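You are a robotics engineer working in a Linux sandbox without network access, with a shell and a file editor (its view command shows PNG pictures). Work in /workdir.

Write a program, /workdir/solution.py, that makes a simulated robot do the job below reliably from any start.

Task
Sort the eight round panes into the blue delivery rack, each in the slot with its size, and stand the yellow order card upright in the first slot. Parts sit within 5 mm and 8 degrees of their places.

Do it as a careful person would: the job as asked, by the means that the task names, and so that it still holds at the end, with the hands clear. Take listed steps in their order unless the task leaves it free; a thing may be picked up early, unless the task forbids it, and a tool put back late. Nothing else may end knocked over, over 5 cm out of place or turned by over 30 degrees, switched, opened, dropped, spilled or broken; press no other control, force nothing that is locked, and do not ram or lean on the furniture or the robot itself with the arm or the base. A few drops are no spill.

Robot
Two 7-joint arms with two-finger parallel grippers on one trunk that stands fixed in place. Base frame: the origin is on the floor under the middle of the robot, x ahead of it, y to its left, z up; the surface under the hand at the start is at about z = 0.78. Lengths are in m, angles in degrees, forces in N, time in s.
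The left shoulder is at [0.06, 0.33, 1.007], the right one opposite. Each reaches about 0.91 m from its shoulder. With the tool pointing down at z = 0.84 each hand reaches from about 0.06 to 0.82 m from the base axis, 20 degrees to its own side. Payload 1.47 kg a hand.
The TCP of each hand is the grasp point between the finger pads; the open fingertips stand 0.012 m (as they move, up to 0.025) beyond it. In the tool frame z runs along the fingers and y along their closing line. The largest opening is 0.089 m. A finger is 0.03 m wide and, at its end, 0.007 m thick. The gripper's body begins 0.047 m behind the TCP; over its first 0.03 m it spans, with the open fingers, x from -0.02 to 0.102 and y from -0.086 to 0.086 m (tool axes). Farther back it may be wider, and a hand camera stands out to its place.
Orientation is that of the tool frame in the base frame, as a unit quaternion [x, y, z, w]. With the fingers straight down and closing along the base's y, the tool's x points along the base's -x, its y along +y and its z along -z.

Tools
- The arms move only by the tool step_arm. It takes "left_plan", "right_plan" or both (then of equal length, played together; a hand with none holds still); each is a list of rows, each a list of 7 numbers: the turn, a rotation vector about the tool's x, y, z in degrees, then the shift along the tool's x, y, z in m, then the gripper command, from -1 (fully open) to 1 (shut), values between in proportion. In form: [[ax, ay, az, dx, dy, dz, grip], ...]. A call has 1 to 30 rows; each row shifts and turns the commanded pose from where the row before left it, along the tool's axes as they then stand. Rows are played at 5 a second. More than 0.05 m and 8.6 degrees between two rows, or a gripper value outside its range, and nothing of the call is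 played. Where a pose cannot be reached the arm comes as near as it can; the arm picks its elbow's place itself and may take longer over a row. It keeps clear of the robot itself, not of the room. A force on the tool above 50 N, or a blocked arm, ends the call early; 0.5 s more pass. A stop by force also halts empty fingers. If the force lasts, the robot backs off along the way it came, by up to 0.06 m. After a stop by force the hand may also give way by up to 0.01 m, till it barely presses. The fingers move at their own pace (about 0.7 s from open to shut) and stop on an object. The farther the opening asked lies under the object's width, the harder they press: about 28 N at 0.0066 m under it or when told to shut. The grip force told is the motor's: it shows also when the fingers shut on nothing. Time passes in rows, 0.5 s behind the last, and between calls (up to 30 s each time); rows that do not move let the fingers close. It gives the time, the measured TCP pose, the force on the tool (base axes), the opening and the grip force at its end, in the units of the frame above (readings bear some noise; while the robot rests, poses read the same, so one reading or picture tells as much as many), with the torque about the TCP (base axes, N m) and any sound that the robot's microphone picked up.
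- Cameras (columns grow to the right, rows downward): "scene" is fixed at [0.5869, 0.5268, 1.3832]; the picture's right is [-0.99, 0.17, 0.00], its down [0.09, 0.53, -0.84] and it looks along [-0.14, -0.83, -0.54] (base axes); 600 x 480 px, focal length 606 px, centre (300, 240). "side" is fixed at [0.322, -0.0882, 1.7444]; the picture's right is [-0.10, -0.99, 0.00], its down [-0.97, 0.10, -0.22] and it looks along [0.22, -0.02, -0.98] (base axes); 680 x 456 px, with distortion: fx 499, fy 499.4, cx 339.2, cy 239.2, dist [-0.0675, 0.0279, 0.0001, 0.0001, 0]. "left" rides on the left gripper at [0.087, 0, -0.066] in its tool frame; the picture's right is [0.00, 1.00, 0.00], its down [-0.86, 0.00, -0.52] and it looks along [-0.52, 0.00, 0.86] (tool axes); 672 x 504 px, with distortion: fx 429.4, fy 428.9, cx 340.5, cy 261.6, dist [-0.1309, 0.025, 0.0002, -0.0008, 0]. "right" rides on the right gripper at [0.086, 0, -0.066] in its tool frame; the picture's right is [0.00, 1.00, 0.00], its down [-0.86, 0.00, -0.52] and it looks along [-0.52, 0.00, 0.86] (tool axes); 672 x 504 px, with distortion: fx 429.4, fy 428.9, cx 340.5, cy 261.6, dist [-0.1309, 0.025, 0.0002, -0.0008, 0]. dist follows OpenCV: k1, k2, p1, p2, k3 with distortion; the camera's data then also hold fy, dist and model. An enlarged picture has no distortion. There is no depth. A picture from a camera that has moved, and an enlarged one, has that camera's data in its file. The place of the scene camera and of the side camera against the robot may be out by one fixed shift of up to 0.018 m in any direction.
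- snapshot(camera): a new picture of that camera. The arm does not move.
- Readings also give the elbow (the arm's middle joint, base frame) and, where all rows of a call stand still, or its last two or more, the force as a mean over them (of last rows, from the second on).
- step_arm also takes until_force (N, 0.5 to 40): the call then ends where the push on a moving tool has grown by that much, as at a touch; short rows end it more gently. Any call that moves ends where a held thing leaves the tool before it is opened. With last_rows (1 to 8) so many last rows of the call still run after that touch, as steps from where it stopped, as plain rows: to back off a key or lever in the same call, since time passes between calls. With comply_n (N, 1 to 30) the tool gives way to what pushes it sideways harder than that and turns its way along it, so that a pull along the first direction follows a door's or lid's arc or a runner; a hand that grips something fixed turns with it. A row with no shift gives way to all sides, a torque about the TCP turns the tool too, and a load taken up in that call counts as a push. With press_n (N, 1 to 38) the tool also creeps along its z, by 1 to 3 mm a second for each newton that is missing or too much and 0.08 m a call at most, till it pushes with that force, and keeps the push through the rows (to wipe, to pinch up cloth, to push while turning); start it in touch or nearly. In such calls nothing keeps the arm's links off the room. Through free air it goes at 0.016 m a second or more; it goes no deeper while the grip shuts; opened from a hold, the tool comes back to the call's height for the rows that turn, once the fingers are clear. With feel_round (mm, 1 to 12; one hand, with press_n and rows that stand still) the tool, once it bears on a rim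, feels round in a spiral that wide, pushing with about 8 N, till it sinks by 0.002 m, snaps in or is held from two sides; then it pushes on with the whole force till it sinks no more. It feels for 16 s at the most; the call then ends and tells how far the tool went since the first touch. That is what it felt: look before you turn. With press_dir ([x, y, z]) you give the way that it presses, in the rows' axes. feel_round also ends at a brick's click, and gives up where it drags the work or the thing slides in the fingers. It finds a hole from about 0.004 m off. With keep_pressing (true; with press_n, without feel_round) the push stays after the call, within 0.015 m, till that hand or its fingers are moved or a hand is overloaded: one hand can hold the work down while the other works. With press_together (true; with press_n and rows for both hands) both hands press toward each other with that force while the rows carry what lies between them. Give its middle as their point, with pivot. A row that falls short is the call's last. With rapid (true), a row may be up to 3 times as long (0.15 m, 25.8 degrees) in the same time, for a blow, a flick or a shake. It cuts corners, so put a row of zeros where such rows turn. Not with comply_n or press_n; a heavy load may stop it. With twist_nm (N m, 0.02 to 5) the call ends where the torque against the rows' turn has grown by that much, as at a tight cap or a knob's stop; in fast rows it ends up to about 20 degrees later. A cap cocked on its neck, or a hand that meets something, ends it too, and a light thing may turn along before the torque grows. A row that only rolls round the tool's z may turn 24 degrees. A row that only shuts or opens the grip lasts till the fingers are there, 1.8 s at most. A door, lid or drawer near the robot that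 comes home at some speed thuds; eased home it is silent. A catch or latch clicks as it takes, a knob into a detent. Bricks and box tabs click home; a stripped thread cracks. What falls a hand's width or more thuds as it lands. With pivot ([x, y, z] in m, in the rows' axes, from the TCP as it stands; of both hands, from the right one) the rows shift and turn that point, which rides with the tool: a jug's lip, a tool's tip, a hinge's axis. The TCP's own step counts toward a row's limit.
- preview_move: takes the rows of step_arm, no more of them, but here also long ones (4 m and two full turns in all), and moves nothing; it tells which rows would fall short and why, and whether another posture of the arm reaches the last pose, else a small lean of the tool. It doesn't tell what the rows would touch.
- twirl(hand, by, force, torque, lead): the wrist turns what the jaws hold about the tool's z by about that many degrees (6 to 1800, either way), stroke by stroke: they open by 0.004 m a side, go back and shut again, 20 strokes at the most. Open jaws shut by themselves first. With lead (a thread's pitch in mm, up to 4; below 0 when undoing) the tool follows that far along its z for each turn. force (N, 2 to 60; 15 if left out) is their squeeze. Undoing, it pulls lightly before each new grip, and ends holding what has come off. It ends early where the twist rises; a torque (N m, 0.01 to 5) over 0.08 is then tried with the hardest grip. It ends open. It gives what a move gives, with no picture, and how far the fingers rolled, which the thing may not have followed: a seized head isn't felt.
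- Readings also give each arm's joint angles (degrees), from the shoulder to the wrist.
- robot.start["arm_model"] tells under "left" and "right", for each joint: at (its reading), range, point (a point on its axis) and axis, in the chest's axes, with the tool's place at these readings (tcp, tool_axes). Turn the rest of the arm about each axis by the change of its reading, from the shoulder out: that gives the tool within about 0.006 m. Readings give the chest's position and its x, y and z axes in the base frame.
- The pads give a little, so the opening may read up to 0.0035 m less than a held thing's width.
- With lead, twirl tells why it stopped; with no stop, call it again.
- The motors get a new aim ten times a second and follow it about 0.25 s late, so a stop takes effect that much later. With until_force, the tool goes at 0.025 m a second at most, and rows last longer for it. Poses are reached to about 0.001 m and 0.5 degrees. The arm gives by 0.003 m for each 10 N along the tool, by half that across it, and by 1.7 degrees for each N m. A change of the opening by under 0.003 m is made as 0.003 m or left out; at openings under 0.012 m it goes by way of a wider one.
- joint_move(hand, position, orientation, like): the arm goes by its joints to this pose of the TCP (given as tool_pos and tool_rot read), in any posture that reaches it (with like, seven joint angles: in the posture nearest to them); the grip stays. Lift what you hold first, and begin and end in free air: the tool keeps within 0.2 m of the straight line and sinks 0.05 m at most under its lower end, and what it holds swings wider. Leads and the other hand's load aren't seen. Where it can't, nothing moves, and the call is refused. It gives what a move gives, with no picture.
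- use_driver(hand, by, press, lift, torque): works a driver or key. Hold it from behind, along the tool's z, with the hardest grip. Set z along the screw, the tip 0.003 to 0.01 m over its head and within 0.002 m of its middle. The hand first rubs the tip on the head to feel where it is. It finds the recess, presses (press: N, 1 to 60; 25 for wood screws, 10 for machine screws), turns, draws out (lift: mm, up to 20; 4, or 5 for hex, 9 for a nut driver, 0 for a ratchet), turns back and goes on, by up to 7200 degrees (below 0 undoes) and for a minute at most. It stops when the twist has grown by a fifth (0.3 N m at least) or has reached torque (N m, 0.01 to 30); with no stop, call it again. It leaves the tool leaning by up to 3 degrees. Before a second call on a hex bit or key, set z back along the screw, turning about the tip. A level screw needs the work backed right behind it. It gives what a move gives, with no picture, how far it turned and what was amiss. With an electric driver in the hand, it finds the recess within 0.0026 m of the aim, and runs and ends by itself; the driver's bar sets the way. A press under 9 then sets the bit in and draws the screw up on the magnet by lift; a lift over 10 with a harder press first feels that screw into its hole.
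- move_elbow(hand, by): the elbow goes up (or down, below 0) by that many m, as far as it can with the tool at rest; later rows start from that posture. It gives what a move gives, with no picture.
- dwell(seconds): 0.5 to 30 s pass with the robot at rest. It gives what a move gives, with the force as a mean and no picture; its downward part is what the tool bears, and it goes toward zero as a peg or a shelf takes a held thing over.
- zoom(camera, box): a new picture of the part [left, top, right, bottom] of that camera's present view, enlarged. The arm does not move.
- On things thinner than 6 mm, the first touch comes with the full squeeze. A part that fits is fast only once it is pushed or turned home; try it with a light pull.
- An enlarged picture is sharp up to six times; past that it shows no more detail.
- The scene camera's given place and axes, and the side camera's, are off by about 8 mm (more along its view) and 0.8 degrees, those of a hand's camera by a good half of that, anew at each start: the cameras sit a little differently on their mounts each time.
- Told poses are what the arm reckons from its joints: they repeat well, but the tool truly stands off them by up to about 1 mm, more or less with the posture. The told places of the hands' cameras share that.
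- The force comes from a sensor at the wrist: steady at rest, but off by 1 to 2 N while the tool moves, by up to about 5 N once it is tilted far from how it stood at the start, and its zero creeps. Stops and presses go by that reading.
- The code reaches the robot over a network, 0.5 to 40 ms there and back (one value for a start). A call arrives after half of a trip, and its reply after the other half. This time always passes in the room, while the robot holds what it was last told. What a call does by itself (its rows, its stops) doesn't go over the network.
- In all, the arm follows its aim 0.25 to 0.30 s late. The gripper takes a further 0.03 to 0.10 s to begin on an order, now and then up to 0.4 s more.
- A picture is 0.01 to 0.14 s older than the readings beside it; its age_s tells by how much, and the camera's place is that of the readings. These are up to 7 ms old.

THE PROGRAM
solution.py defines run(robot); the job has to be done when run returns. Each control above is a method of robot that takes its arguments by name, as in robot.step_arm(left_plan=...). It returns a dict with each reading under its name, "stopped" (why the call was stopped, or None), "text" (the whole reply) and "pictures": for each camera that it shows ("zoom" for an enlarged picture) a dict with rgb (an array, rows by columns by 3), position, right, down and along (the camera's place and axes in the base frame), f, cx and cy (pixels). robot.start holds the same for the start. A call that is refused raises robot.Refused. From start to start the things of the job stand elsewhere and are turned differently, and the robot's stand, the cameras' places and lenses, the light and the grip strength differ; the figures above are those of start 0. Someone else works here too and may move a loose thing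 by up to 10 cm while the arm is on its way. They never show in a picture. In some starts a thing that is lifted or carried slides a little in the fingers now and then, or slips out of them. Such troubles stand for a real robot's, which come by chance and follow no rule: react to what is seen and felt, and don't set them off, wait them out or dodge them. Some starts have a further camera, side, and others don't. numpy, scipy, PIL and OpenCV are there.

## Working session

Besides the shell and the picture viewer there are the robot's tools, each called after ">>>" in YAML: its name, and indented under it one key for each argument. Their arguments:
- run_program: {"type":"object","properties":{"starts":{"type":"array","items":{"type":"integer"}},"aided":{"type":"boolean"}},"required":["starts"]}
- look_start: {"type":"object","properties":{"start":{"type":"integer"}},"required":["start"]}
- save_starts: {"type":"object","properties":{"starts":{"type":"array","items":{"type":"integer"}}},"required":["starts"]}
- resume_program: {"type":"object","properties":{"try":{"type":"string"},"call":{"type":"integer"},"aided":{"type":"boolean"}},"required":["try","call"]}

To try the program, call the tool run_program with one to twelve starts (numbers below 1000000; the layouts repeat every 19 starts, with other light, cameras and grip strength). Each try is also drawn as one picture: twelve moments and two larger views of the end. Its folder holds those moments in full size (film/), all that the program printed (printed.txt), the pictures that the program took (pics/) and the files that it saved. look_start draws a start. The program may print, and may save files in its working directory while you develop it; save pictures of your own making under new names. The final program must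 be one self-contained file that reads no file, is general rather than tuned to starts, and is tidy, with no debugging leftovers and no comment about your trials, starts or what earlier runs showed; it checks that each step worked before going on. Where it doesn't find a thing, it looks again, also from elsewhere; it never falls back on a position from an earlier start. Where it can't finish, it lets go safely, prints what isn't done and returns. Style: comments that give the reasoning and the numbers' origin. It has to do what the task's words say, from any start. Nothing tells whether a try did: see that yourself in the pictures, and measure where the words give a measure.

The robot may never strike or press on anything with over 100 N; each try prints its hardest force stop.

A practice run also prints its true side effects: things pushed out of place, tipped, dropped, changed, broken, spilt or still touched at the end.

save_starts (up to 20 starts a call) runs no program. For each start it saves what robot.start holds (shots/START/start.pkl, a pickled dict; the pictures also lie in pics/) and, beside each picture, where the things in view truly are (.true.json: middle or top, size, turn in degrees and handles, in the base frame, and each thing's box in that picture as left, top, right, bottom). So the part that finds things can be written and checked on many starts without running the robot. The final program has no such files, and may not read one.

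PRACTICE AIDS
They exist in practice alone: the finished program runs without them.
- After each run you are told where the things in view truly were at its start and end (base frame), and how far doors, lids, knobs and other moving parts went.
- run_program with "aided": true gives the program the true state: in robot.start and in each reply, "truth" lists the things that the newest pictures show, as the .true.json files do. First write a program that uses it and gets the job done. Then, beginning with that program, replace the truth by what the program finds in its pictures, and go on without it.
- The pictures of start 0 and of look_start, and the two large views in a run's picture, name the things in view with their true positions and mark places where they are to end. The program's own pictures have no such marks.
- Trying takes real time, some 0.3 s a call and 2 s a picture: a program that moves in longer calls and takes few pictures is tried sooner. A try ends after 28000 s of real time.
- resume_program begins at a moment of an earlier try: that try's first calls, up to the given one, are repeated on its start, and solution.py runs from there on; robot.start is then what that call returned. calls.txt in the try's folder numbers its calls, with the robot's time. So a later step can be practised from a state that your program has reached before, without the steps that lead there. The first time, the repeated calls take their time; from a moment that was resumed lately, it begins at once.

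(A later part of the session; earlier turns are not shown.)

```bash
cd /workdir; cat src/a_*.py src/b_*.py
```

```text
"""Sort the eight round panes and the order card from the brown stand into the blue rack.

Both hand cameras survey the table: they calibrate their own mounts, find stand and rack by
fitting a model to the pictures, and tell the panes apart by their rims. Then, largest first,
each part is pinched by its faces, drawn straight out of its slot and lowered by touch into the
rack. Anything unexpected leads to a new survey and a new plan, and a last survey checks the result.
"""
import contextlib
import itertools
from collections import namedtuple

import cv2
import numpy as np
from scipy.optimize import least_squares, linear_sum_assignment
from scipy.spatial import ConvexHull
from scipy.spatial.transform import Rotation

# ---------------------------------------------------------------------------------------------
# Shapes (m), measured in close pictures from the hand cameras.
#
# Stand and rack are the same comb of ten ribs; the rack has a label strip beside it as well.
# A comb's frame: origin on the table under the middle slot, x along the slots (toward the
# labels), y along the row from the card's slot (number 0) to the 145 slot (number 8), z up.
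# ---------------------------------------------------------------------------------------------
TABLE = 0.78                     # from the task
PITCH = 0.031
SLOT_Y = (np.arange(9) - 4) * PITCH
SLOT_HALF = np.array([0.0013] + [0.0029] * 8)
RIB_X, RIB_TOP, COMB_Y = 0.052, 0.059, 0.143
CHAMFER_Y, CHAMFER_Z = 0.0035, 0.005
PLATE_X, PLATE_TOP = 0.064, 0.012
LABEL_X, LABEL_TOP = 0.0915, 0.037
VEE_TIP = 0.014                  # a pane rests in a V with 30 degree flanks, which centres it
UP = np.array([0.0, 0.0, 1.0])


def turn_z(angle):
    c, s = np.cos(angle), np.sin(angle)
    return np.array([[c, -s, 0], [s, c, 0], [0, 0, 1.0]])


def wrap(angle):
    return (angle + np.pi) % (2 * np.pi) - np.pi


def unit(v):
    return v / np.linalg.norm(v, axis=-1, keepdims=True)


def corners(xs, ys, zs):
    return np.array(list(itertools.product(xs, ys, zs)), float)


def solid(points):
    """The convex hull of the points, as rows (normal, offset) that are negative inside."""
    return np.unique(ConvexHull(points).equations.round(7), axis=0)


def placed(body, origin, axes):
    normals = body[:, :3] @ axes.T
    return np.column_stack([normals, body[:, 3] - normals @ origin])


def hidden(points, eye, bodies):
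    """Which of the points have one of the solids between them and the eye."""
    blocked = np.zeros(len(points), bool)
    for body in bodies:
        height = points @ body[:, :3].T + body[:, 3] + 2e-5  # a point on a face is outside
        climb = (eye - points) @ body[:, :3].T
        crossing = -height / np.where(climb == 0, 1e-12, climb)
        blocked |= np.where(climb < 0, crossing, 0).max(1) < np.where(climb >= 0, crossing, 1).min(1)
    return blocked


class Part:
    """A pane or the card. Its frame is that of a comb, with the origin in its own middle."""

    def __init__(self, slot):
        self.slot = slot  # where it belongs in the rack, by the labels CARD, 75, 85, ... 145
        self.is_card = slot == 0
        if self.is_card:
            self.name, self.thick, self.seat = "the order card", 0.002, 0.062
            self.half_width, self.half_height = 0.036, 0.028
            self.outline = corners((-0.036, 0.036), [0], (-0.028, 0.028))[[0, 1, 3, 2]]
        else:
            radius = 0.0325 + 0.005 * slot
            self.name, self.thick = f"the {2000 * radius:.0f} mm pane", 0.005
            self.half_width = self.half_height = radius
            self.seat = VEE_TIP + radius / np.cos(np.radians(30))
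            a = np.linspace(0, 2 * np.pi, 24, endpoint=False)
            self.outline = radius * np.column_stack([np.cos(a), 0 * a, np.sin(a)])
        self.bottom = self.seat - self.half_height
        self.body = self.slab(0)
        self.shadow = self.slab(0.003)  # with room for its play in a slot

    def slab(self, grow):
        side = np.array([0, self.thick / 2 + grow, 0])
        outline = self.outline * (1 + grow / self.half_height)
        return solid(np.vstack([outline + side, outline - side]))


PARTS = [Part(slot) for slot in range(9)]


class Comb:
    """The stand or the rack: its shape, its pose (x, y, z, yaw) and what stands in its slots."""

    def __init__(self, name):
        self.name, self.is_rack = name, name == "rack"
        self.pose, self.holds = None, [None] * 9
        self.x_range = (-PLATE_X, LABEL_X if self.is_rack else PLATE_X)

        def block(y0, y1, z0, z1):
            return [(y0, z0), (y1, z0), (y1, z1), (y0, z1)]

        # Every piece is a profile in (y, z) drawn out along x.
        prisms = [(block(-COMB_Y, COMB_Y, 0, PLATE_TOP), *self.x_range)]
        shoulder = RIB_TOP - CHAMFER_Z
        for a, b in zip([-COMB_Y, *(SLOT_Y + SLOT_HALF)], [*(SLOT_Y - SLOT_HALF), COMB_Y]):
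            prisms.append(([(a, PLATE_TOP), (b, PLATE_TOP), (b, shoulder), (b - CHAMFER_Y, RIB_TOP),
                            (a + CHAMFER_Y, RIB_TOP), (a, shoulder)], -RIB_X, RIB_X))
        if self.is_rack:
            prisms.append((block(-COMB_Y, COMB_Y, PLATE_TOP, LABEL_TOP), RIB_X + 0.001, LABEL_X))
        self.bodies, middles, spans = [], [], []
        for profile, x0, x1 in prisms:
            near, far = (np.array([[x, y, z] for y, z in profile]) for x in (x0, x1))
            self.bodies.append(solid(np.vstack([near, far])))
            for a, b in [*zip(near, far), *zip(near, np.roll(near, 1, 0)), *zip(far, np.roll(far, 1, 0))]:
                n = int(np.ceil(np.linalg.norm(b - a) / 0.011))
                middles += [a + (b - a) * (k + 0.5) / n for k in range(n)]
                spans += [(b - a) / n] * n
        self.middles, self.spans = np.array(middles), np.array(spans)  # its edges, in short pieces
        # The slots' floors are too dark to show an edge, so they only serve to hide others.
        self.bodies.append(solid(corners((-0.05, 0.05), (-0.14, 0.14), (0.001, 0.035))))
        self.hull = solid(np.vstack([corners((-RIB_X, RIB_X), (-COMB_Y, COMB_Y), (0, RIB_TOP)),
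                                     corners(self.x_range, (-COMB_Y, COMB_Y), (0, PLATE_TOP)),
                                     corners(self.x_range[1:], (-COMB_Y, COMB_Y),
                                             [LABEL_TOP if self.is_rack else 0])]))

    def to_base(self, points, pose=None):
        pose = self.pose if pose is None else pose
        return np.asarray(points) @ turn_z(pose[3]).T + pose[:3]

    def seat(self, slot, part, pose=None):
        """Where the part's middle is when it stands in that slot."""
        return self.to_base([0, SLOT_Y[slot], part.seat], pose)

    def contents(self, pose=None, shape="shadow", but=None):
        pose = self.pose if pose is None else pose
        return [placed(getattr(part, shape), self.seat(slot, part, pose), turn_z(pose[3]))
                for slot, part in enumerate(self.holds) if part and part is not but]

    def outer(self, pose=None):
        pose = self.pose if pose is None else pose
        return placed(self.hull, pose[:3], turn_z(pose[3]))


# ---------------------------------------------------------------------------------------------
# Seeing
# ---------------------------------------------------------------------------------------------
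def told_pose(picture):
    """Place and axes of the camera as the robot tells them, freed of rounding."""
    u, _, vt = np.linalg.svd(np.column_stack([picture[k] for k in ("right", "down", "along")]))
    return np.array(picture["position"], float), u @ vt


def corrected(pose, error):
    """A camera's pose after the error of its mount (shift, rotation vector; in its own axes)."""
    return pose[0] + pose[1] @ error[:3], pose[1] @ Rotation.from_rotvec(error[3:]).as_matrix()


def above(image, low, high):
    """0 up to `low`, 1 from `high` on."""
    return np.clip((image - low) / (high - low), 0, 1)


def packed(image):
    """Values from 0 to 1 as bytes; a survey keeps a dozen pictures with all their maps."""
    return np.uint8(255 * image + 0.5)


def sample(image, uv):
    """A packed image's values at pixel places of any shape."""
    flat = uv.reshape(-1, 2).astype(np.float32)
    rows = np.resize(flat, (len(flat) // 1024 + 1, 1024, 2))  # remap takes only short rows
    values = cv2.remap(image, rows, None, cv2.INTER_LINEAR, borderMode=cv2.BORDER_REPLICATE) / np.float32(255)
    return values.reshape(-1, *image.shape[2:])[:len(flat)].reshape(*uv.shape[:-1], *image.shape[2:])


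class View:
    """A picture with its camera, and the solids (fingers, held part) that stand in its way."""

    def __init__(self, picture, error, blinds, cast=None):
        rgb, self.blinds = np.ascontiguousarray(picture["rgb"]), blinds
        self.told = told_pose(picture)
        self.eye, self.axes = corrected(self.told, error)
        self.focal = np.array([picture["f"], picture.get("fy", picture["f"])])
        self.centre = np.array([picture["cx"], picture["cy"]]) - 0.5  # pixel middles at whole numbers
        self.dist = np.array(picture.get("dist", np.zeros(5)), float)
        self.size = np.array(rgb.shape[1::-1])
        self.grey = cv2.cvtColor(rgb, cv2.COLOR_RGB2GRAY)
        # The root lifts the dark wood's edges to about the strength of the bright ones.
        tone = cv2.GaussianBlur(np.sqrt(rgb / np.float32(255)), (0, 0), 0.6)
        self.tone = packed(tone)
        # Thin white lines, widened by two pixels for the error of the pose. The table's grain
        # gives about 0.02, a rim 0.1 and more.
        disc = cv2.getStructuringElement(cv2.MORPH_ELLIPSE, (5, 5))
        ridge = cv2.dilate(cv2.morphologyEx(tone.min(2), cv2.MORPH_TOPHAT, disc), disc)
        # Colour is judged against the grey table, which takes out the camera's cast and the light
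        # of the room. From afar the table is the picture's median; close up the cast must be told.
        red, middle, blue = cv2.split(np.log(cv2.GaussianBlur(rgb.astype(np.float32), (0, 0), 1.2) + 6))
        hues = np.array([red - blue, middle - (red + blue) / 2])
        self.cast = np.median(hues[:, ::4, ::4], axis=(1, 2), keepdims=True) if cast is None else cast
        (warm, green), light = hues - self.cast, middle - np.median(middle[::4, ::4])
        # How surely each pixel shows the named thing.
        self.maps = {
            "line": packed(ridge ** 2 / (ridge ** 2 + 0.05 ** 2)),
            "paper": packed(above(light, -2, 2)),
            "stand": packed(above(warm, 0, 0.25) * above(-light, 0, 0.2)),
            "rack": packed(above(-warm, 0.2, 0.45) * above(light, -1.4, -0.8)),
            # Yellow, or bleached to cream where it faces the light.
            "card": packed(np.maximum(above(warm, 0.1, 0.3) * above(green, 0.06, 0.12),
                                      above(warm, -0.2, 0) * above(green, -0.02, 0.06) * above(light, 0.2, 0.45))),
            # Glass is green where one looks into its edge.
            "rim": packed(above(green - abs(warm) / 2, 0, 0.1))}

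    def project(self, points):
        q = (np.asarray(points) - self.eye) @ self.axes
        # The lens model holds only near the picture; what is far outside stays outside.
        x, y = np.moveaxis(np.clip(q[..., :2] / np.maximum(q[..., 2:], 1e-3), -1.3, 1.3), -1, 0)
        k1, k2, p1, p2, k3 = self.dist
        r = x * x + y * y
        s = 1 + r * (k1 + r * (k2 + r * k3))
        return self.centre + self.focal * np.stack([x * s + 2 * p1 * x * y + p2 * (r + 2 * x * x),
                                                    y * s + p1 * (r + 2 * y * y) + 2 * p2 * x * y], -1)

    def rays(self, uv):
        """Directions through the pixels, in the camera's axes."""
        matrix = np.array([[self.focal[0], 0, self.centre[0]], [0, self.focal[1], self.centre[1]], [0, 0, 1]])
        flat = cv2.undistortPointsIter(np.asarray(uv, float).reshape(-1, 1, 2), matrix, self.dist,
                                       None, None, (cv2.TERM_CRITERIA_COUNT, 20, 0))
        return np.column_stack([flat[:, 0], np.ones(len(flat))])

    def shows(self, points, bodies=()):
        uv = self.project(points)
        seen = ((uv > 3) & (uv < self.size - 4)).all(1)
        seen[seen] = ~hidden(points[seen], self.eye, [*self.blinds, *bodies])
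        return seen

    def read(self, name, points):
        """The named map's values where the points show."""
        return sample(self.maps[name], self.project(points))

    def edge_profiles(self, middles, spans, reach):
        """For short pieces of edge: their pixel places and normals, and the strength of the
        picture's gradient along each normal, in half pixels out to `reach` pixels either way."""
        uv = self.project(middles)
        along = self.project(middles + spans / 2) - self.project(middles - spans / 2)
        normal = unit(along + 1e-9)[:, ::-1] * [1, -1]
        steps = np.arange(-2 * reach - 1, 2 * reach + 2) / 2
        places = (uv[:, None, None] + normal[:, None, None] * steps[:, None, None]
                  + along[:, None, None] * np.linspace(-0.36, 0.36, 4)[:, None])
        profile = sample(self.tone, places).mean(2)
        return uv, normal, np.linalg.norm(profile[:, 2:] - profile[:, :-2], axis=-1)


def mount_error(views):
    """The error of a hand camera's mount, from features that several of its pictures share:
    with the right error, the two rays to each feature meet. None if the pictures don't tell."""
    sift, features, pairs = cv2.SIFT_create(1500, contrastThreshold=0.01), [], []
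    for view in views:
        points, codes = sift.detectAndCompute(view.grey, None)
        if len(points) > 20:
            # OpenCV's SIFT tells its places a quarter pixel too far right and down.
            features.append((view.told, view.rays(np.array([p.pt for p in points]) - 0.25), codes))
    for (pose_a, rays_a, codes_a), (pose_b, rays_b, codes_b) in itertools.combinations(features, 2):
        good = [m for m, second in cv2.BFMatcher().knnMatch(codes_a, codes_b, k=2)
                if m.distance < 0.72 * second.distance][::2]
        if len(good) > 10 and np.linalg.norm(pose_a[0] - pose_b[0]) > 0.04:
            pairs.append((pose_a, rays_a[[m.queryIdx for m in good]], pose_b, rays_b[[m.trainIdx for m in good]]))

    def misses(error):
        out = []
        for pose_a, rays_a, pose_b, rays_b in pairs:
            (eye_a, axes_a), (eye_b, axes_b) = corrected(pose_a, error), corrected(pose_b, error)
            a, b, base = rays_a @ axes_a.T, rays_b @ axes_b.T, eye_b - eye_a
            scale = np.sqrt((np.cross(base, a) ** 2 + np.cross(base, b) ** 2).sum(1))
            out.append(views[0].focal[0] * (np.cross(a, b) @ base) / scale)
        return np.concatenate(out)

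    if len(pairs) < 6:
        return None
    error = np.zeros(6)
    for pixels in (5, 1, 0.4):
        error = least_squares(misses, error, loss="cauchy", f_scale=pixels, x_scale=[1e-3] * 3 + [3e-3] * 3).x
    # The task gives about 5 mm and half a degree; five times that is a false fit.
    sound = (abs(misses(error)) < 1).sum() > 300 and abs(error[:3]).max() < 0.025 and abs(error[3:]).max() < 0.045
    return error if sound else None


def guess_comb(comb, views):
    """The comb's rough pose, up to a half turn: where its colour fills its outline, and ends
    there, on a map drawn at the height of the ribs."""
    cell = 0.003
    xs, ys = np.arange(0.1, 0.95, cell), np.arange(-0.7, 0.7, cell)  # all that the arms can reach
    places = corners(xs, ys, [TABLE + RIB_TOP])
    depth = RIB_TOP - (LABEL_TOP if comb.is_rack else 0.004)
    votes, counts = np.zeros((2, len(places)))
    for view in views:
        seen = view.shows(places) & (unit(view.eye - places)[:, 2] > 0.5)  # not at a grazing angle
        # A flank shows the colour too, beside the outline; under the comb it shows at both heights.
        votes += seen * np.minimum(view.read(comb.name, places), view.read(comb.name, places - depth * UP))
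        counts += seen
    # What few pictures show counts less: it may be the floor, far under the map.
    chart = (votes / (counts + 0.2 * len(views))).reshape(len(xs), len(ys)).astype(np.float32)
    offsets = corners(*[np.arange(-64, 65) * cell] * 2, [0]).reshape(129, 129, 3)
    scores = []
    for yaw in np.radians(np.arange(0, 180, 2)):
        local = abs(offsets @ turn_z(yaw))
        beyond = np.maximum(local[..., 0] - RIB_X, local[..., 1] - COMB_Y)
        stripes = 1 - 3 * np.cos(2 * np.pi * local[..., 1] / PITCH)  # colour on the ribs, none between
        stencil = np.where(beyond < 0, stripes, -1.0 * (beyond < 0.03)).astype(np.float32)
        _, score, _, (j, i) = cv2.minMaxLoc(cv2.filter2D(chart, -1, stencil, borderType=cv2.BORDER_CONSTANT))
        scores.append((score, xs[i], ys[j], TABLE, yaw))
    return np.array(max(scores)[1:])


def fit_comb(comb, pose, views, others=(), shift=0.004, turn=1.5, free_height=False):
    """Lay the comb's edges on those of the pictures, searching `shift` m and `turn` degrees round
    the pose. Gives the pose and its quality: the share of the visible edges that were found in
    place, of those along the slots or of those across them, whichever is less."""
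    free = [0, 1, 3, 2] if free_height else [0, 1, 3]

    def measure(pose, metres):
        # Glass bends the rays, so edges behind a pane count as hidden.
        bodies = [*others, *comb.contents(pose), *(placed(b, pose[:3], turn_z(pose[3])) for b in comb.bodies)]
        middles, spans = comb.to_base(comb.middles, pose), comb.spans @ turn_z(pose[3]).T
        reach = int(np.ceil(max(metres * v.focal[0] / (v.eye[2] - pose[2] - RIB_TOP) for v in views))) + 2
        slopes, strengths = [np.zeros((0, 4))], [np.zeros((0, 4 * reach + 1))]
        for view in views:
            seen = view.shows(middles, bodies)
            if seen.any():
                uv, normal, strength = view.edge_profiles(middles[seen], spans[seen], reach)
                slopes.append(np.column_stack([  # pixels across the edge for each unit of the pose
                    ((view.project(comb.to_base(comb.middles[seen], pose + 1e-5 * step)) - uv) * normal).sum(1) / 1e-5
                    for step in np.eye(4)]))
                strengths.append(strength)
        strength = np.vstack(strengths)
        peak = np.zeros(strength.shape, bool)
        peak[:, 1:-1] = (strength[:, 1:-1] > strength[:, :-2]) & (strength[:, 1:-1] >= strength[:, 2:])
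        # Grain and wood figure give gradients of about 0.01, true edges several times that.
        return np.vstack(slopes), strength, peak * strength ** 2 / (strength ** 2 + 0.02 ** 2), 2 * reach

    pose = np.array(pose, float)
    while shift > 0.0015:  # a grid search, made finer each round
        slope, _, weight, middle = measure(pose, shift + np.radians(turn) * 0.1)
        if len(slope) < 30:
            return pose, 0.0
        blur = max(1.5, np.median(np.hypot(slope[:, 0], slope[:, 1])) * shift / 6)
        spread = cv2.GaussianBlur(weight.astype(np.float32), (6 * int(blur) + 7, 1), blur).ravel()
        first = np.arange(len(slope)) * (2 * middle + 1)  # of each piece's profile, in the flat array
        grid, votes = corners(*[np.linspace(-1, 1, 13)] * 3) * [shift, shift, np.radians(turn)], []
        for steps in np.split(grid, 169):  # a line at a time, to save memory
            index = np.clip(2 * steps @ slope[:, [0, 1, 3]].T + middle + 0.5, 0, 2 * middle).astype(int)
            votes.append(spread[first + index].sum(1))
        pose[[0, 1, 3]] += grid[np.argmax(votes)]
        shift, turn = shift / 3, turn / 3
    for pixels in (1.2, 0.8, 0.5):  # then least squares on the nearest peaks
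        slope, strength, weight, middle = measure(pose, 0.001)
        if len(slope) < 30:
            return pose, 0.0
        rows, across = np.arange(len(slope)), (np.arange(2 * middle + 1) - middle) / 2
        k = np.clip((weight / (1 + (across / 1.5) ** 2)).argmax(1), 1, 2 * middle - 1)
        before, at, after = (strength[rows, k + d] for d in (-1, 0, 1))
        offset = across[k] + np.clip((after - before) / (4 * (2 * at - before - after) + 1e-9), -0.25, 0.25)
        step = np.zeros(len(free))
        for _ in range(6):
            root = np.sqrt(weight[rows, k]) / (1 + ((offset - slope[:, free] @ step) / pixels) ** 2)
            step = np.linalg.lstsq(slope[:, free] * root[:, None], offset * root, rcond=None)[0]
        pose[free] += step
    found = weight[rows, k] * (abs(offset) < 0.75)
    x, y = abs(slope[:, :2] @ turn_z(pose[3])[:2, :2]).T
    return pose, min(found[kind].sum() / max(kind.sum(), 10) for kind in (x > y, x <= y))


def mean_at(views, name, points, bodies=()):
    """The mean of the named map at those of the points that show; nan if hardly any does."""
    values = np.concatenate([view.read(name, points)[view.shows(points, bodies)] for view in views])
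    return values.mean() if len(values) > 3 else np.nan


def try_pose(comb, pose, views, others=(), shift=0.004):
    """The pose fitted from that one, and its merit. Most edges would fit as well one slot further
    on, so the comb's colour where an eleventh rib would be counts against it."""
    pose, quality = fit_comb(comb, pose, views, others, shift)
    ends = [comb.to_base(corners(np.linspace(-0.045, 0.045, 9), (y - 0.002, y + 0.002), [RIB_TOP]), pose)
            for y in (-5.5 * PITCH, 5.5 * PITCH)]
    overhang = max(np.nan_to_num(mean_at(views, comb.name, end, others)) for end in ends)
    return pose, quality - 0.4 * overhang


def card_score(comb, pose, slot, views):
    """How yellow it is where the card would stand out of that slot."""
    face = corners(np.linspace(-0.03, 0.03, 7), [SLOT_Y[slot]], np.linspace(0.065, 0.088, 5))
    return np.nan_to_num(mean_at(views, "card", comb.to_base(face, pose)))


def facing(comb, pose, views):
    """How clearly the comb points this way round: the stand by the card in its first slot, the
    rack by the print on its label strip."""
    if not comb.is_rack:
        return card_score(comb, pose, 0, views)
    xs = np.linspace(0.064, 0.086, 12)
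    paper = comb.to_base(corners(xs, SLOT_Y[:-1] + PITCH / 2, [LABEL_TOP]), pose)
    digits = comb.to_base(corners(xs, np.add.outer(SLOT_Y[1:], [-0.002, 0.002]).ravel(), [LABEL_TOP]), pose)
    ribs = [placed(solid(corners((-RIB_X, RIB_X), (-COMB_Y, COMB_Y), (0, RIB_TOP))), pose[:3], turn_z(pose[3]))]
    return 4 * np.nan_to_num(mean_at(views, "paper", paper, ribs) - mean_at(views, "paper", digits, ribs))


def find_comb(comb, views):
    """The comb's pose, wherever it stands, or None if the pictures don't show it clearly."""
    def way_round(pose):
        # Once the card has left the stand, only its last pose tells its ends apart.
        return facing(comb, pose, views) + (0 if comb.pose is None else 0.1 * np.cos(pose[3] - comb.pose[3]))

    guess, starts = guess_comb(comb, views), [] if comb.pose is None else [comb.pose]
    for flip in (0, np.pi):
        rough = fit_comb(comb, guess + [0, 0, 0, flip], views, shift=0.022, turn=3.5)[0]
        starts += [np.append(comb.to_base([0, k * PITCH, 0], rough), rough[3]) for k in (-1, 0, 1)]
    pose, merit = max((try_pose(comb, start, views) for start in starts),
                      key=lambda fit: fit[1] + 0.3 * way_round(fit[0]))
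    # A model laid anywhere finds up to a fifth of its edges by chance.
    return pose if merit > 0.22 and way_round(pose) > 0.07 else None


def rim_score(comb, slot, pane, views):
    """How clearly that pane stands in that slot: by how much more of its rim shows as white lines
    than of rims half a size larger and smaller. Scaled to match the card's score."""
    angles = np.linspace(-0.5, np.pi + 0.5, 40)
    angles = angles[pane.seat + pane.half_width * np.sin(angles) > RIB_TOP + 0.003]
    leans = np.radians([-1.2, -0.6, 0, 0.6, 1.2])  # 0.8 mm of play over the slot's depth
    # The lines are the bevels, 0.3 mm inside the two edges.
    lean, radius, face, angle = np.meshgrid(leans, pane.half_width - 0.0003 + np.array([0, -0.005, 0.005]),
                                            (-0.0022, 0.0022), angles, indexing="ij")
    z = pane.seat + radius * np.sin(angle)
    points = comb.to_base(np.stack([radius * np.cos(angle), SLOT_Y[slot] + face + lean * (z - 0.04), z], -1))
    seen = np.array([view.shows(points.reshape(-1, 3)).reshape(z.shape) for view in views])
    white = np.array([view.read("line", points) for view in views])
    shares = (white * seen).sum((0, 3, 4)) / np.maximum(seen.sum((0, 3, 4)), 50)
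    own, *others = shares[shares[:, 0].argmax()]
    return 5 * (own - np.mean(others))


def part_score(comb, slot, part, views):
    if part.is_card:
        return card_score(comb, comb.pose, slot, views)
    return rim_score(comb, slot, part, views) if slot else 0.0  # no pane fits the card's slot
```

```bash
cd /workdir; cat src/c_*.py src/d_*.py
```

```text
# ---------------------------------------------------------------------------------------------
# Moving
#
# A tool pose is six numbers: x, y, z of the TCP, then yaw (where the tool's x points), lean
# (about the closing line, so within a held pane's plane) and tip. With lean and tip at zero the
# fingers point straight down. Yaw is not wrapped, so that it tells how far the wrist is wound.
# ---------------------------------------------------------------------------------------------
FINGERS_DOWN = np.diag([1.0, -1.0, -1.0])
FULL_GAP = 0.089
WORK_GAP = 0.019       # 7 mm to each side of a pane, and the fingers still clear its neighbours
EMPTY_GAP = 0.0006     # the card, the thinnest part, reads about 1.5 mm
FINGERTIP = 0.025      # beyond the TCP, with the fingers nearly shut
WRIST_BACK, WRIST_SIDE = 0.247, 0.076  # from the TCP to the wrist's middle, by the arm's model
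MAX_STRETCH = 0.640    # shoulder to wrist; the straight arm has 0.649
MAX_WIND = np.radians(160)             # the last joint ends at 175 degrees
SWING_Z = TABLE + 0.31  # a joint move may sink 0.05 m; the fingertips still clear the panes by 0.06
TOUCH = 4              # N, twice the force sensor's error in motion
# What the hand fills, in the tool's axes: the jaws at the working gap, and the body with the
# camera on one side and a box on the other.
JAW_POINTS = np.vstack([corners((-0.016, 0.016), (-y, y), [z]) for y, z in
                        ((0.0165, FINGERTIP), (0.0215, 0.008), (0.0255, -0.02))])
KNUCKLE_POINTS = np.vstack([corners((-0.016, 0.016), (-y, y), [z]) for y, z in
                            ((0.024, -0.018), (0.038, -0.033), (0.06, -0.047))])
BODY_POINTS = corners((-0.07, 0.115), (-0.086, 0.086), (-0.047, -0.25))


class Trouble(Exception):
    """A step did not go as it should."""


class FellShort(Trouble):
    """The arm came only near its pose."""


def tool_axes(pose):
    return Rotation.from_euler("ZYX", np.asarray(pose)[..., 3:] * [1, -1, 1]).as_matrix() @ FINGERS_DOWN


def between(waypoints, step, turn):
    """Poses along the straight legs through the waypoints, at most `step` m and `turn` degrees
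    apart; the first waypoint is left out."""
    poses = []
    for a, b in zip(waypoints[:-1], waypoints[1:]):
        n = int(max(np.linalg.norm((b - a)[:3]) / step, np.degrees(np.linalg.norm((b - a)[3:])) / turn)) + 1
        poses += [a + (b - a) * (k + 1) / n for k in range(n)]
    return np.array(poses)


def at_height(pose, z):
    return np.array([*pose[:2], z, *pose[3:]])


class Hand:
    def __init__(self, robot, name):
        self.robot, self.name, self.side = robot, name, 1 if name == "left" else -1
        self.shoulder = np.add(robot.start["chest position"], robot.start["arm_model"][name]["point"][0])
        self.grip = -1.0
        self.held = None          # the Grasp of the part in the fingers
        self.trail = []           # the waypoints by which it came in among the parts
        self.error = np.zeros(6)  # of the camera's mount
        self.cast = None          # of the camera's colours
        self.mounts = []          # the camera's told poses in the tool's frame
        self.take_in(robot.start)

    def take_in(self, reply):
        self.reply = reply
        self.gap = reply[f"{self.name}_finger_gap"]
        self.told = (np.array(reply[f"{self.name}_tool_pos"]),
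                     Rotation.from_quat(reply[f"{self.name}_tool_rot"]).as_matrix())
        self.set_pose(*self.told)
        if self.held and (self.gap < EMPTY_GAP or "left the tool" in (reply["stopped"] or "")):
            part = self.held.part
            self.release()
            raise Trouble(f"{part.name} slipped out of the fingers")

    def set_pose(self, position, axes):
        yaw, lean, tip = Rotation.from_matrix(axes @ FINGERS_DOWN).as_euler("ZYX") * [1, -1, 1]
        wound = self.heading(position) + self.side * np.radians(self.reply[f"{self.name}_joint angles"][6])
        self.pose = np.array([*position, wound + wrap(yaw - wound), lean, tip])

    def heading(self, position):
        return np.arctan2(position[1] - self.shoulder[1], position[0] - self.shoulder[0])

    def unwound(self, position, yaw):
        """The same yaw, counted so that the wrist is wound least."""
        return self.heading(position) + wrap(yaw - self.heading(position))

    def strain(self, poses):
        """How far the arm is stretched and the wrist wound at each pose, with the elbow up."""
        poses = np.atleast_2d(poses)
        axes = tool_axes(poses)
        flange = poses[:, :3] - WRIST_BACK * axes[:, :, 2]
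        outward = flange - self.shoulder - 0.2 * UP  # from about where the elbow is
        x, y = (outward * axes[:, :, 0]).sum(1), (outward * axes[:, :, 1]).sum(1)
        wrist = flange - WRIST_SIDE * unit(x[:, None] * axes[:, :, 0] + y[:, None] * axes[:, :, 1])
        rough = poses[:, 3] - self.heading(poses.T)
        return np.linalg.norm(wrist - self.shoulder, axis=1), abs(rough + wrap(np.arctan2(y, x) - rough))

    def reaches(self, poses):
        stretch, wind = self.strain(poses)
        return bool((stretch < MAX_STRETCH).all() and (wind < MAX_WIND).all())

    def within_reach(self, pose, spare=0.0):
        """The pose, drawn toward the shoulder as far as needed to reach it."""
        nearer = pose + np.outer(np.arange(0, 0.5, 0.002), [*unit(self.shoulder[:2] - pose[:2]), 0, 0, 0, 0])
        return nearer[np.argmax(self.strain(nearer)[0] < MAX_STRETCH - spare)]

    def play(self, poses, **options):
        """One row for each pose. Gives the reason if the arm was stopped on the way."""
        path = np.vstack([self.pose, poses])
        axes = tool_axes(path)
        turns = Rotation.from_matrix(axes[:-1].transpose(0, 2, 1) @ axes[1:]).as_rotvec(degrees=True)
        shifts = np.einsum("nij,ni->nj", axes[:-1], np.diff(path[:, :3], axis=0))
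        rows = np.column_stack([turns, shifts, np.full(len(turns), self.grip)]).tolist()
        for k in range(0, len(rows), 30):
            self.take_in(self.robot.step_arm(**{f"{self.name}_plan": rows[k:k + 30]}, **options))
            if self.reply["stopped"]:
                return self.reply["stopped"]
        if not self.is_at(path[-1]):
            raise FellShort(f"the {self.name} hand fell short of its pose")
        return None

    def is_at(self, pose):
        return np.linalg.norm((self.pose - pose)[:3]) < 0.006 and abs(self.pose - pose)[3:].max() < 0.04

    def go(self, *waypoints):
        """Straight through free air. A still row at each waypoint keeps the corners sharp."""
        poses, last = [], self.pose
        for waypoint in waypoints:
            if abs(waypoint - last).max() > 1e-4:
                straight = between([last, waypoint], 0.025 if self.held else 0.035, 7)
                poses += [self.within_reach(pose) for pose in straight[:-1]] + [waypoint, waypoint]
                last = waypoint
        stopped = poses and self.play(poses)
        if stopped:
            raise Trouble(f"the {self.name} hand was stopped on its way: {stopped}")

    def feel_to(self, pose, force=TOUCH):
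        """Slowly to the pose; true if a touch of that many N ended the move."""
        return bool(self.play(between([self.pose, pose], 0.005, 4), until_force=force))

    def swing(self, pose):
        """By the joints, into the posture with shoulder, elbow and wrist in one upright plane.
        Long runs of rows let the elbow drift; from here no joint is near its end."""
        heading = self.heading(pose)
        like = [-self.side * np.degrees(heading), 0, 0, 90, 0, 90, self.side * np.degrees(pose[3] - heading)]
        try:
            self.take_in(self.robot.joint_move(
                hand=self.name, position=pose[:3].tolist(), like=[float(angle) for angle in like],
                orientation=Rotation.from_matrix(tool_axes(pose)).as_quat().tolist()))
        except self.robot.Refused:
            pass  # nothing has moved, so rows have to do
        if not self.is_at(pose):
            self.go(pose)

    def travel(self, pose):
        """Above everything to the pose. A load goes by rows, since only their path is known."""
        if self.held:
            return self.go(pose)
        if self.pose[2] < SWING_Z - 0.006:
            self.go(self.within_reach(at_height(self.pose, SWING_Z)))
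        self.swing(self.within_reach(at_height(pose, max(pose[2], SWING_Z))))
        if not self.is_at(pose):
            self.go(pose)

    def advance(self, *waypoints):
        """In among the parts, ready to stop at a touch, and keeping the way back."""
        for waypoint in waypoints:
            if not self.is_at(waypoint):
                self.trail.append(self.pose)
                if self.feel_to(waypoint, 1.5 * TOUCH):
                    raise Trouble(f"the {self.name} hand touched something on its way in")

    def withdraw(self):
        trail, self.trail = self.trail, []
        self.go(*trail[::-1])

    def set_gap(self, gap):
        self.grip = 1 - 2 * gap / FULL_GAP
        self.take_in(self.robot.step_arm(**{f"{self.name}_plan": [[0, 0, 0, 0, 0, 0, self.grip]]}))

    def release(self):
        self.held = None
        self.set_gap(WORK_GAP)
        if abs(self.gap - WORK_GAP) > 0.005:
            raise Trouble(f"the {self.name} fingers did not take their working gap")

    def look(self):
        picture = self.robot.snapshot(camera=self.name)["pictures"][self.name]
        eye, axes = told_pose(picture)
        # The camera's told pose is steadier than the tool's, so the tool's is taken from it, by
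        # way of the mean of their offsets.
        self.mounts.append(np.column_stack([self.told[1].T @ axes, self.told[1].T @ (eye - self.told[0])]))
        mount = np.mean(self.mounts, axis=0)
        tool = axes @ Rotation.from_matrix(mount[:, :3]).as_matrix().T
        self.set_pose(eye - tool @ mount[:, 3], tool)
        blinds = [placed(solid(points * [1.2, 1.1, 1] + [0, 0, 0.002]), self.pose[:3], tool)
                  for points in (JAW_POINTS, KNUCKLE_POINTS)]
        if self.held:
            blinds.append(placed(self.held.body(0.003), self.pose[:3], tool))
        return View(picture, self.error, blinds, self.cast)

    def depth_in_fingers(self):
        """How deep the held part's edge shows between the fingers, in m from an arbitrary mark.
        The camera sees the part edge-on, as a stripe that ends lower the deeper it is held."""
        view, is_card = self.look(), self.held.part.is_card
        column, top = view.project(self.pose[:3] + tool_axes(self.pose) @ [0.03, 0, 0]).astype(int)
        stripe = view.maps["card" if is_card else "rim"][top:, column - 16:column + 17].max(1) - 127.5
        # The card's stripe ends where the pads hide it; a rim's has reflections in it to pass over.
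        rows = np.argmax(stripe < 0) if is_card else np.cumsum(stripe).argmax()
        return rows / 2700  # 0.14 m away and seen at 55 degrees, 1 mm makes 2.7 pixels

    def viewpoint(self, target, distance, yaw, lean, tip):
        """The pose that has the camera look at the target from that distance, but no lower than
        clears the panes. Angles are in degrees; a lean of 31 looks straight down."""
        pose = np.array([*target, *np.radians([yaw, lean, tip])])
        pose[:3] -= tool_axes(pose) @ (np.array([0.087, 0, -0.066]) + distance * np.array([-0.52, 0, 0.86]))
        pose[2] = max(pose[2], SWING_Z + (0.04 if self.held else 0))
        return self.within_reach(pose, 0.015)

# ---------------------------------------------------------------------------------------------
# Planning
# ---------------------------------------------------------------------------------------------
LEANS = np.radians([0, 10, -10, 20, -20, 30, -30, 38, -38])
# Heights of a part's lower edge, with room for it to slide down in the fingers.
OVER_RIBS = RIB_TOP + 0.025                               # just lifted out of its slot
OVER_ALL = PARTS[8].seat + PARTS[8].half_height + 0.03    # carried over the tallest pane

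# Where a part stands; `backward` if its writing faces away from the card's end of the row.
Place = namedtuple("Place", "comb slot backward")
# Between a place and free air: the pose just over the slot, a bend, and the pose above everything.
Way = namedtuple("Way", "cost place poses")
Plan = namedtuple("Plan", "cost hand grasp way_out way_in")


class Grasp:
    """How a part sits in the fingers: pinched by its faces, the tool leaning in its plane and
    either way round."""

    def __init__(self, part, lean, turned):
        self.part, self.lean, self.turned = part, lean, turned
        # The fingertips reach 32 mm over the edge, or less where a corner of theirs would come
        # within 5 mm of the ribs.
        edge = part.half_height / np.cos(lean) if part.is_card else part.half_height
        tips = max(edge - 0.032, (RIB_TOP + 0.005 + 0.015 * abs(np.sin(lean)) - part.seat) / np.cos(lean))
        self.middle = np.array([0, 0, tips + FINGERTIP])  # of the part, in the tool's axes

    def axes(self):
        """The part's axes in the tool's."""
        return tool_axes([0, 0, 0, 0, self.lean, 0]).T

    def outline(self):
        return self.part.outline @ self.axes().T + self.middle

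    def body(self, grow=0.0):
        return placed(self.part.slab(grow), self.middle, self.axes())

    def pose(self, hand, place):
        """The tool's pose with the part standing in that place."""
        seat = place.comb.seat(place.slot, self.part)
        yaw = place.comb.pose[3] + np.pi * (self.turned != place.backward)
        pose = np.array([*seat, hand.unwound(seat, yaw), self.lean, 0])
        pose[:3] -= tool_axes(pose) @ self.middle
        return pose


class Room:
    """What a hand and its load must keep clear of."""

    def __init__(self, combs, but):
        self.bodies = [b for comb in combs for b in [comb.outer(), *comb.contents(shape="body", but=but)]]
        self.points = np.vstack(
            [comb.to_base(corners((-RIB_X, RIB_X), np.linspace(-COMB_Y, COMB_Y, 12), [RIB_TOP])) for comb in combs]
            + [comb.to_base(part.outline + [0, SLOT_Y[slot], part.seat]) for comb in combs
               for slot, part in enumerate(comb.holds) if part and part is not but])
        # The leaflet stands behind the combs, 0.265 m high and leaning back by about 30 degrees.
        # Take it as near as it can be: with its foot at their farthest corner.
        foot = max(comb.to_base(corners(comb.x_range, (-COMB_Y, COMB_Y), [0]))[:, 0].max() for comb in combs)
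        self.bodies.append(solid(np.vstack([corners((foot, 2), (-1, 1), [TABLE]),
                                            corners((foot + 0.15, 2), (-1, 1), [TABLE + 0.27])])))
        self.hand = [(JAW_POINTS, solid(JAW_POINTS), 0.001), (KNUCKLE_POINTS, solid(KNUCKLE_POINTS), 0.001),
                     (BODY_POINTS, solid(BODY_POINTS), 0.006)]

    def free(self, poses, grasp=None):
        axes = tool_axes(poses)
        shapes = self.hand + ([(grasp.outline(), grasp.body(), 0.014)] if grasp else [])
        in_tool = np.einsum("nij,nki->nkj", axes, self.points - poses[:, None, :3])
        for points, body, margin in shapes:
            in_base = np.einsum("nij,kj->nki", axes, points) + poses[:, None, :3]
            for p, b in [(in_tool, body), *((in_base, b) for b in self.bodies)]:
                if (p @ b[:, :3].T + b[:, 3]).max(-1).min() < margin:
                    return False
        return True


def find_way(hand, room, grasp, place):
    """The best Way, or None. Straight up is best. Where the arm can't reach that high so far
    out, the part first goes sideways in its own plane, past its neighbours, then inward."""
    seated = grasp.pose(hand, place)
    lifted = at_height(seated, seated[2] + OVER_RIBS - grasp.part.bottom)
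    if not hand.reaches([seated, lifted]) or not room.free(between([lifted, seated], 0.015, 5)):
        return None
    rise, along = OVER_ALL - OVER_RIBS, turn_z(place.comb.pose[3])[:2, 0]
    # Sideways, the share of the rise that comes before the bend, and inward.
    options = corners(np.arange(-4, 5) * 0.04, (1, 0.67, 0.33, 0), np.arange(5) * 0.04)
    bends, ends = np.tile(lifted, (2, len(options), 1))
    bends[:, :2] += options[:, :1] * along
    bends[:, 2] += options[:, 1] * rise
    ends[:, :2] = bends[:, :2] + options[:, 2:] * unit(hand.shoulder[:2] - bends[:, :2])
    ends[:, 2] += rise
    stretch, wind = np.max([hand.strain(p) for p in (bends, ends, np.tile(lifted, (len(options), 1)))], axis=0)
    # In metres of detour. A nearly straight arm follows its aim less well, a lean loads the pads
    # with a twist, and a camera that leans below the fingers sees the comb badly.
    costs = (abs(options[:, 0]) + options[:, 2] + 0.03 * (1 - options[:, 1])
             + 6 * np.maximum(0, stretch - 0.62) + 0.2 * abs(grasp.lean) + 0.15 * max(0, -grasp.lean))
    for k in np.argsort(costs, kind="stable"):
        if stretch[k] < MAX_STRETCH and wind[k] < MAX_WIND:
            if room.free(between([lifted, bends[k], ends[k]], 0.015, 5), grasp):
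                return Way(costs[k], place, [lifted, bends[k], ends[k]])
    return None


def cheapest(options):
    return min(filter(None, options), key=lambda option: option.cost, default=None)


def plan_carry(hands, room, part, source, target):
    """The best Plan for one hand to take the part from one place to another, or None."""
    plans = []
    for hand, lean, turned in itertools.product(hands, LEANS, (False, True)):
        grasp = Grasp(part, lean, turned)
        out = find_way(hand, room, grasp, source)
        into = out and find_way(hand, room, grasp, target)
        if into and hand.reaches(between([out.poses[-1], into.poses[-1]], 0.03, 10)):
            plans.append(Plan(out.cost + into.cost, hand, grasp, out, into))
    return cheapest(plans)
```

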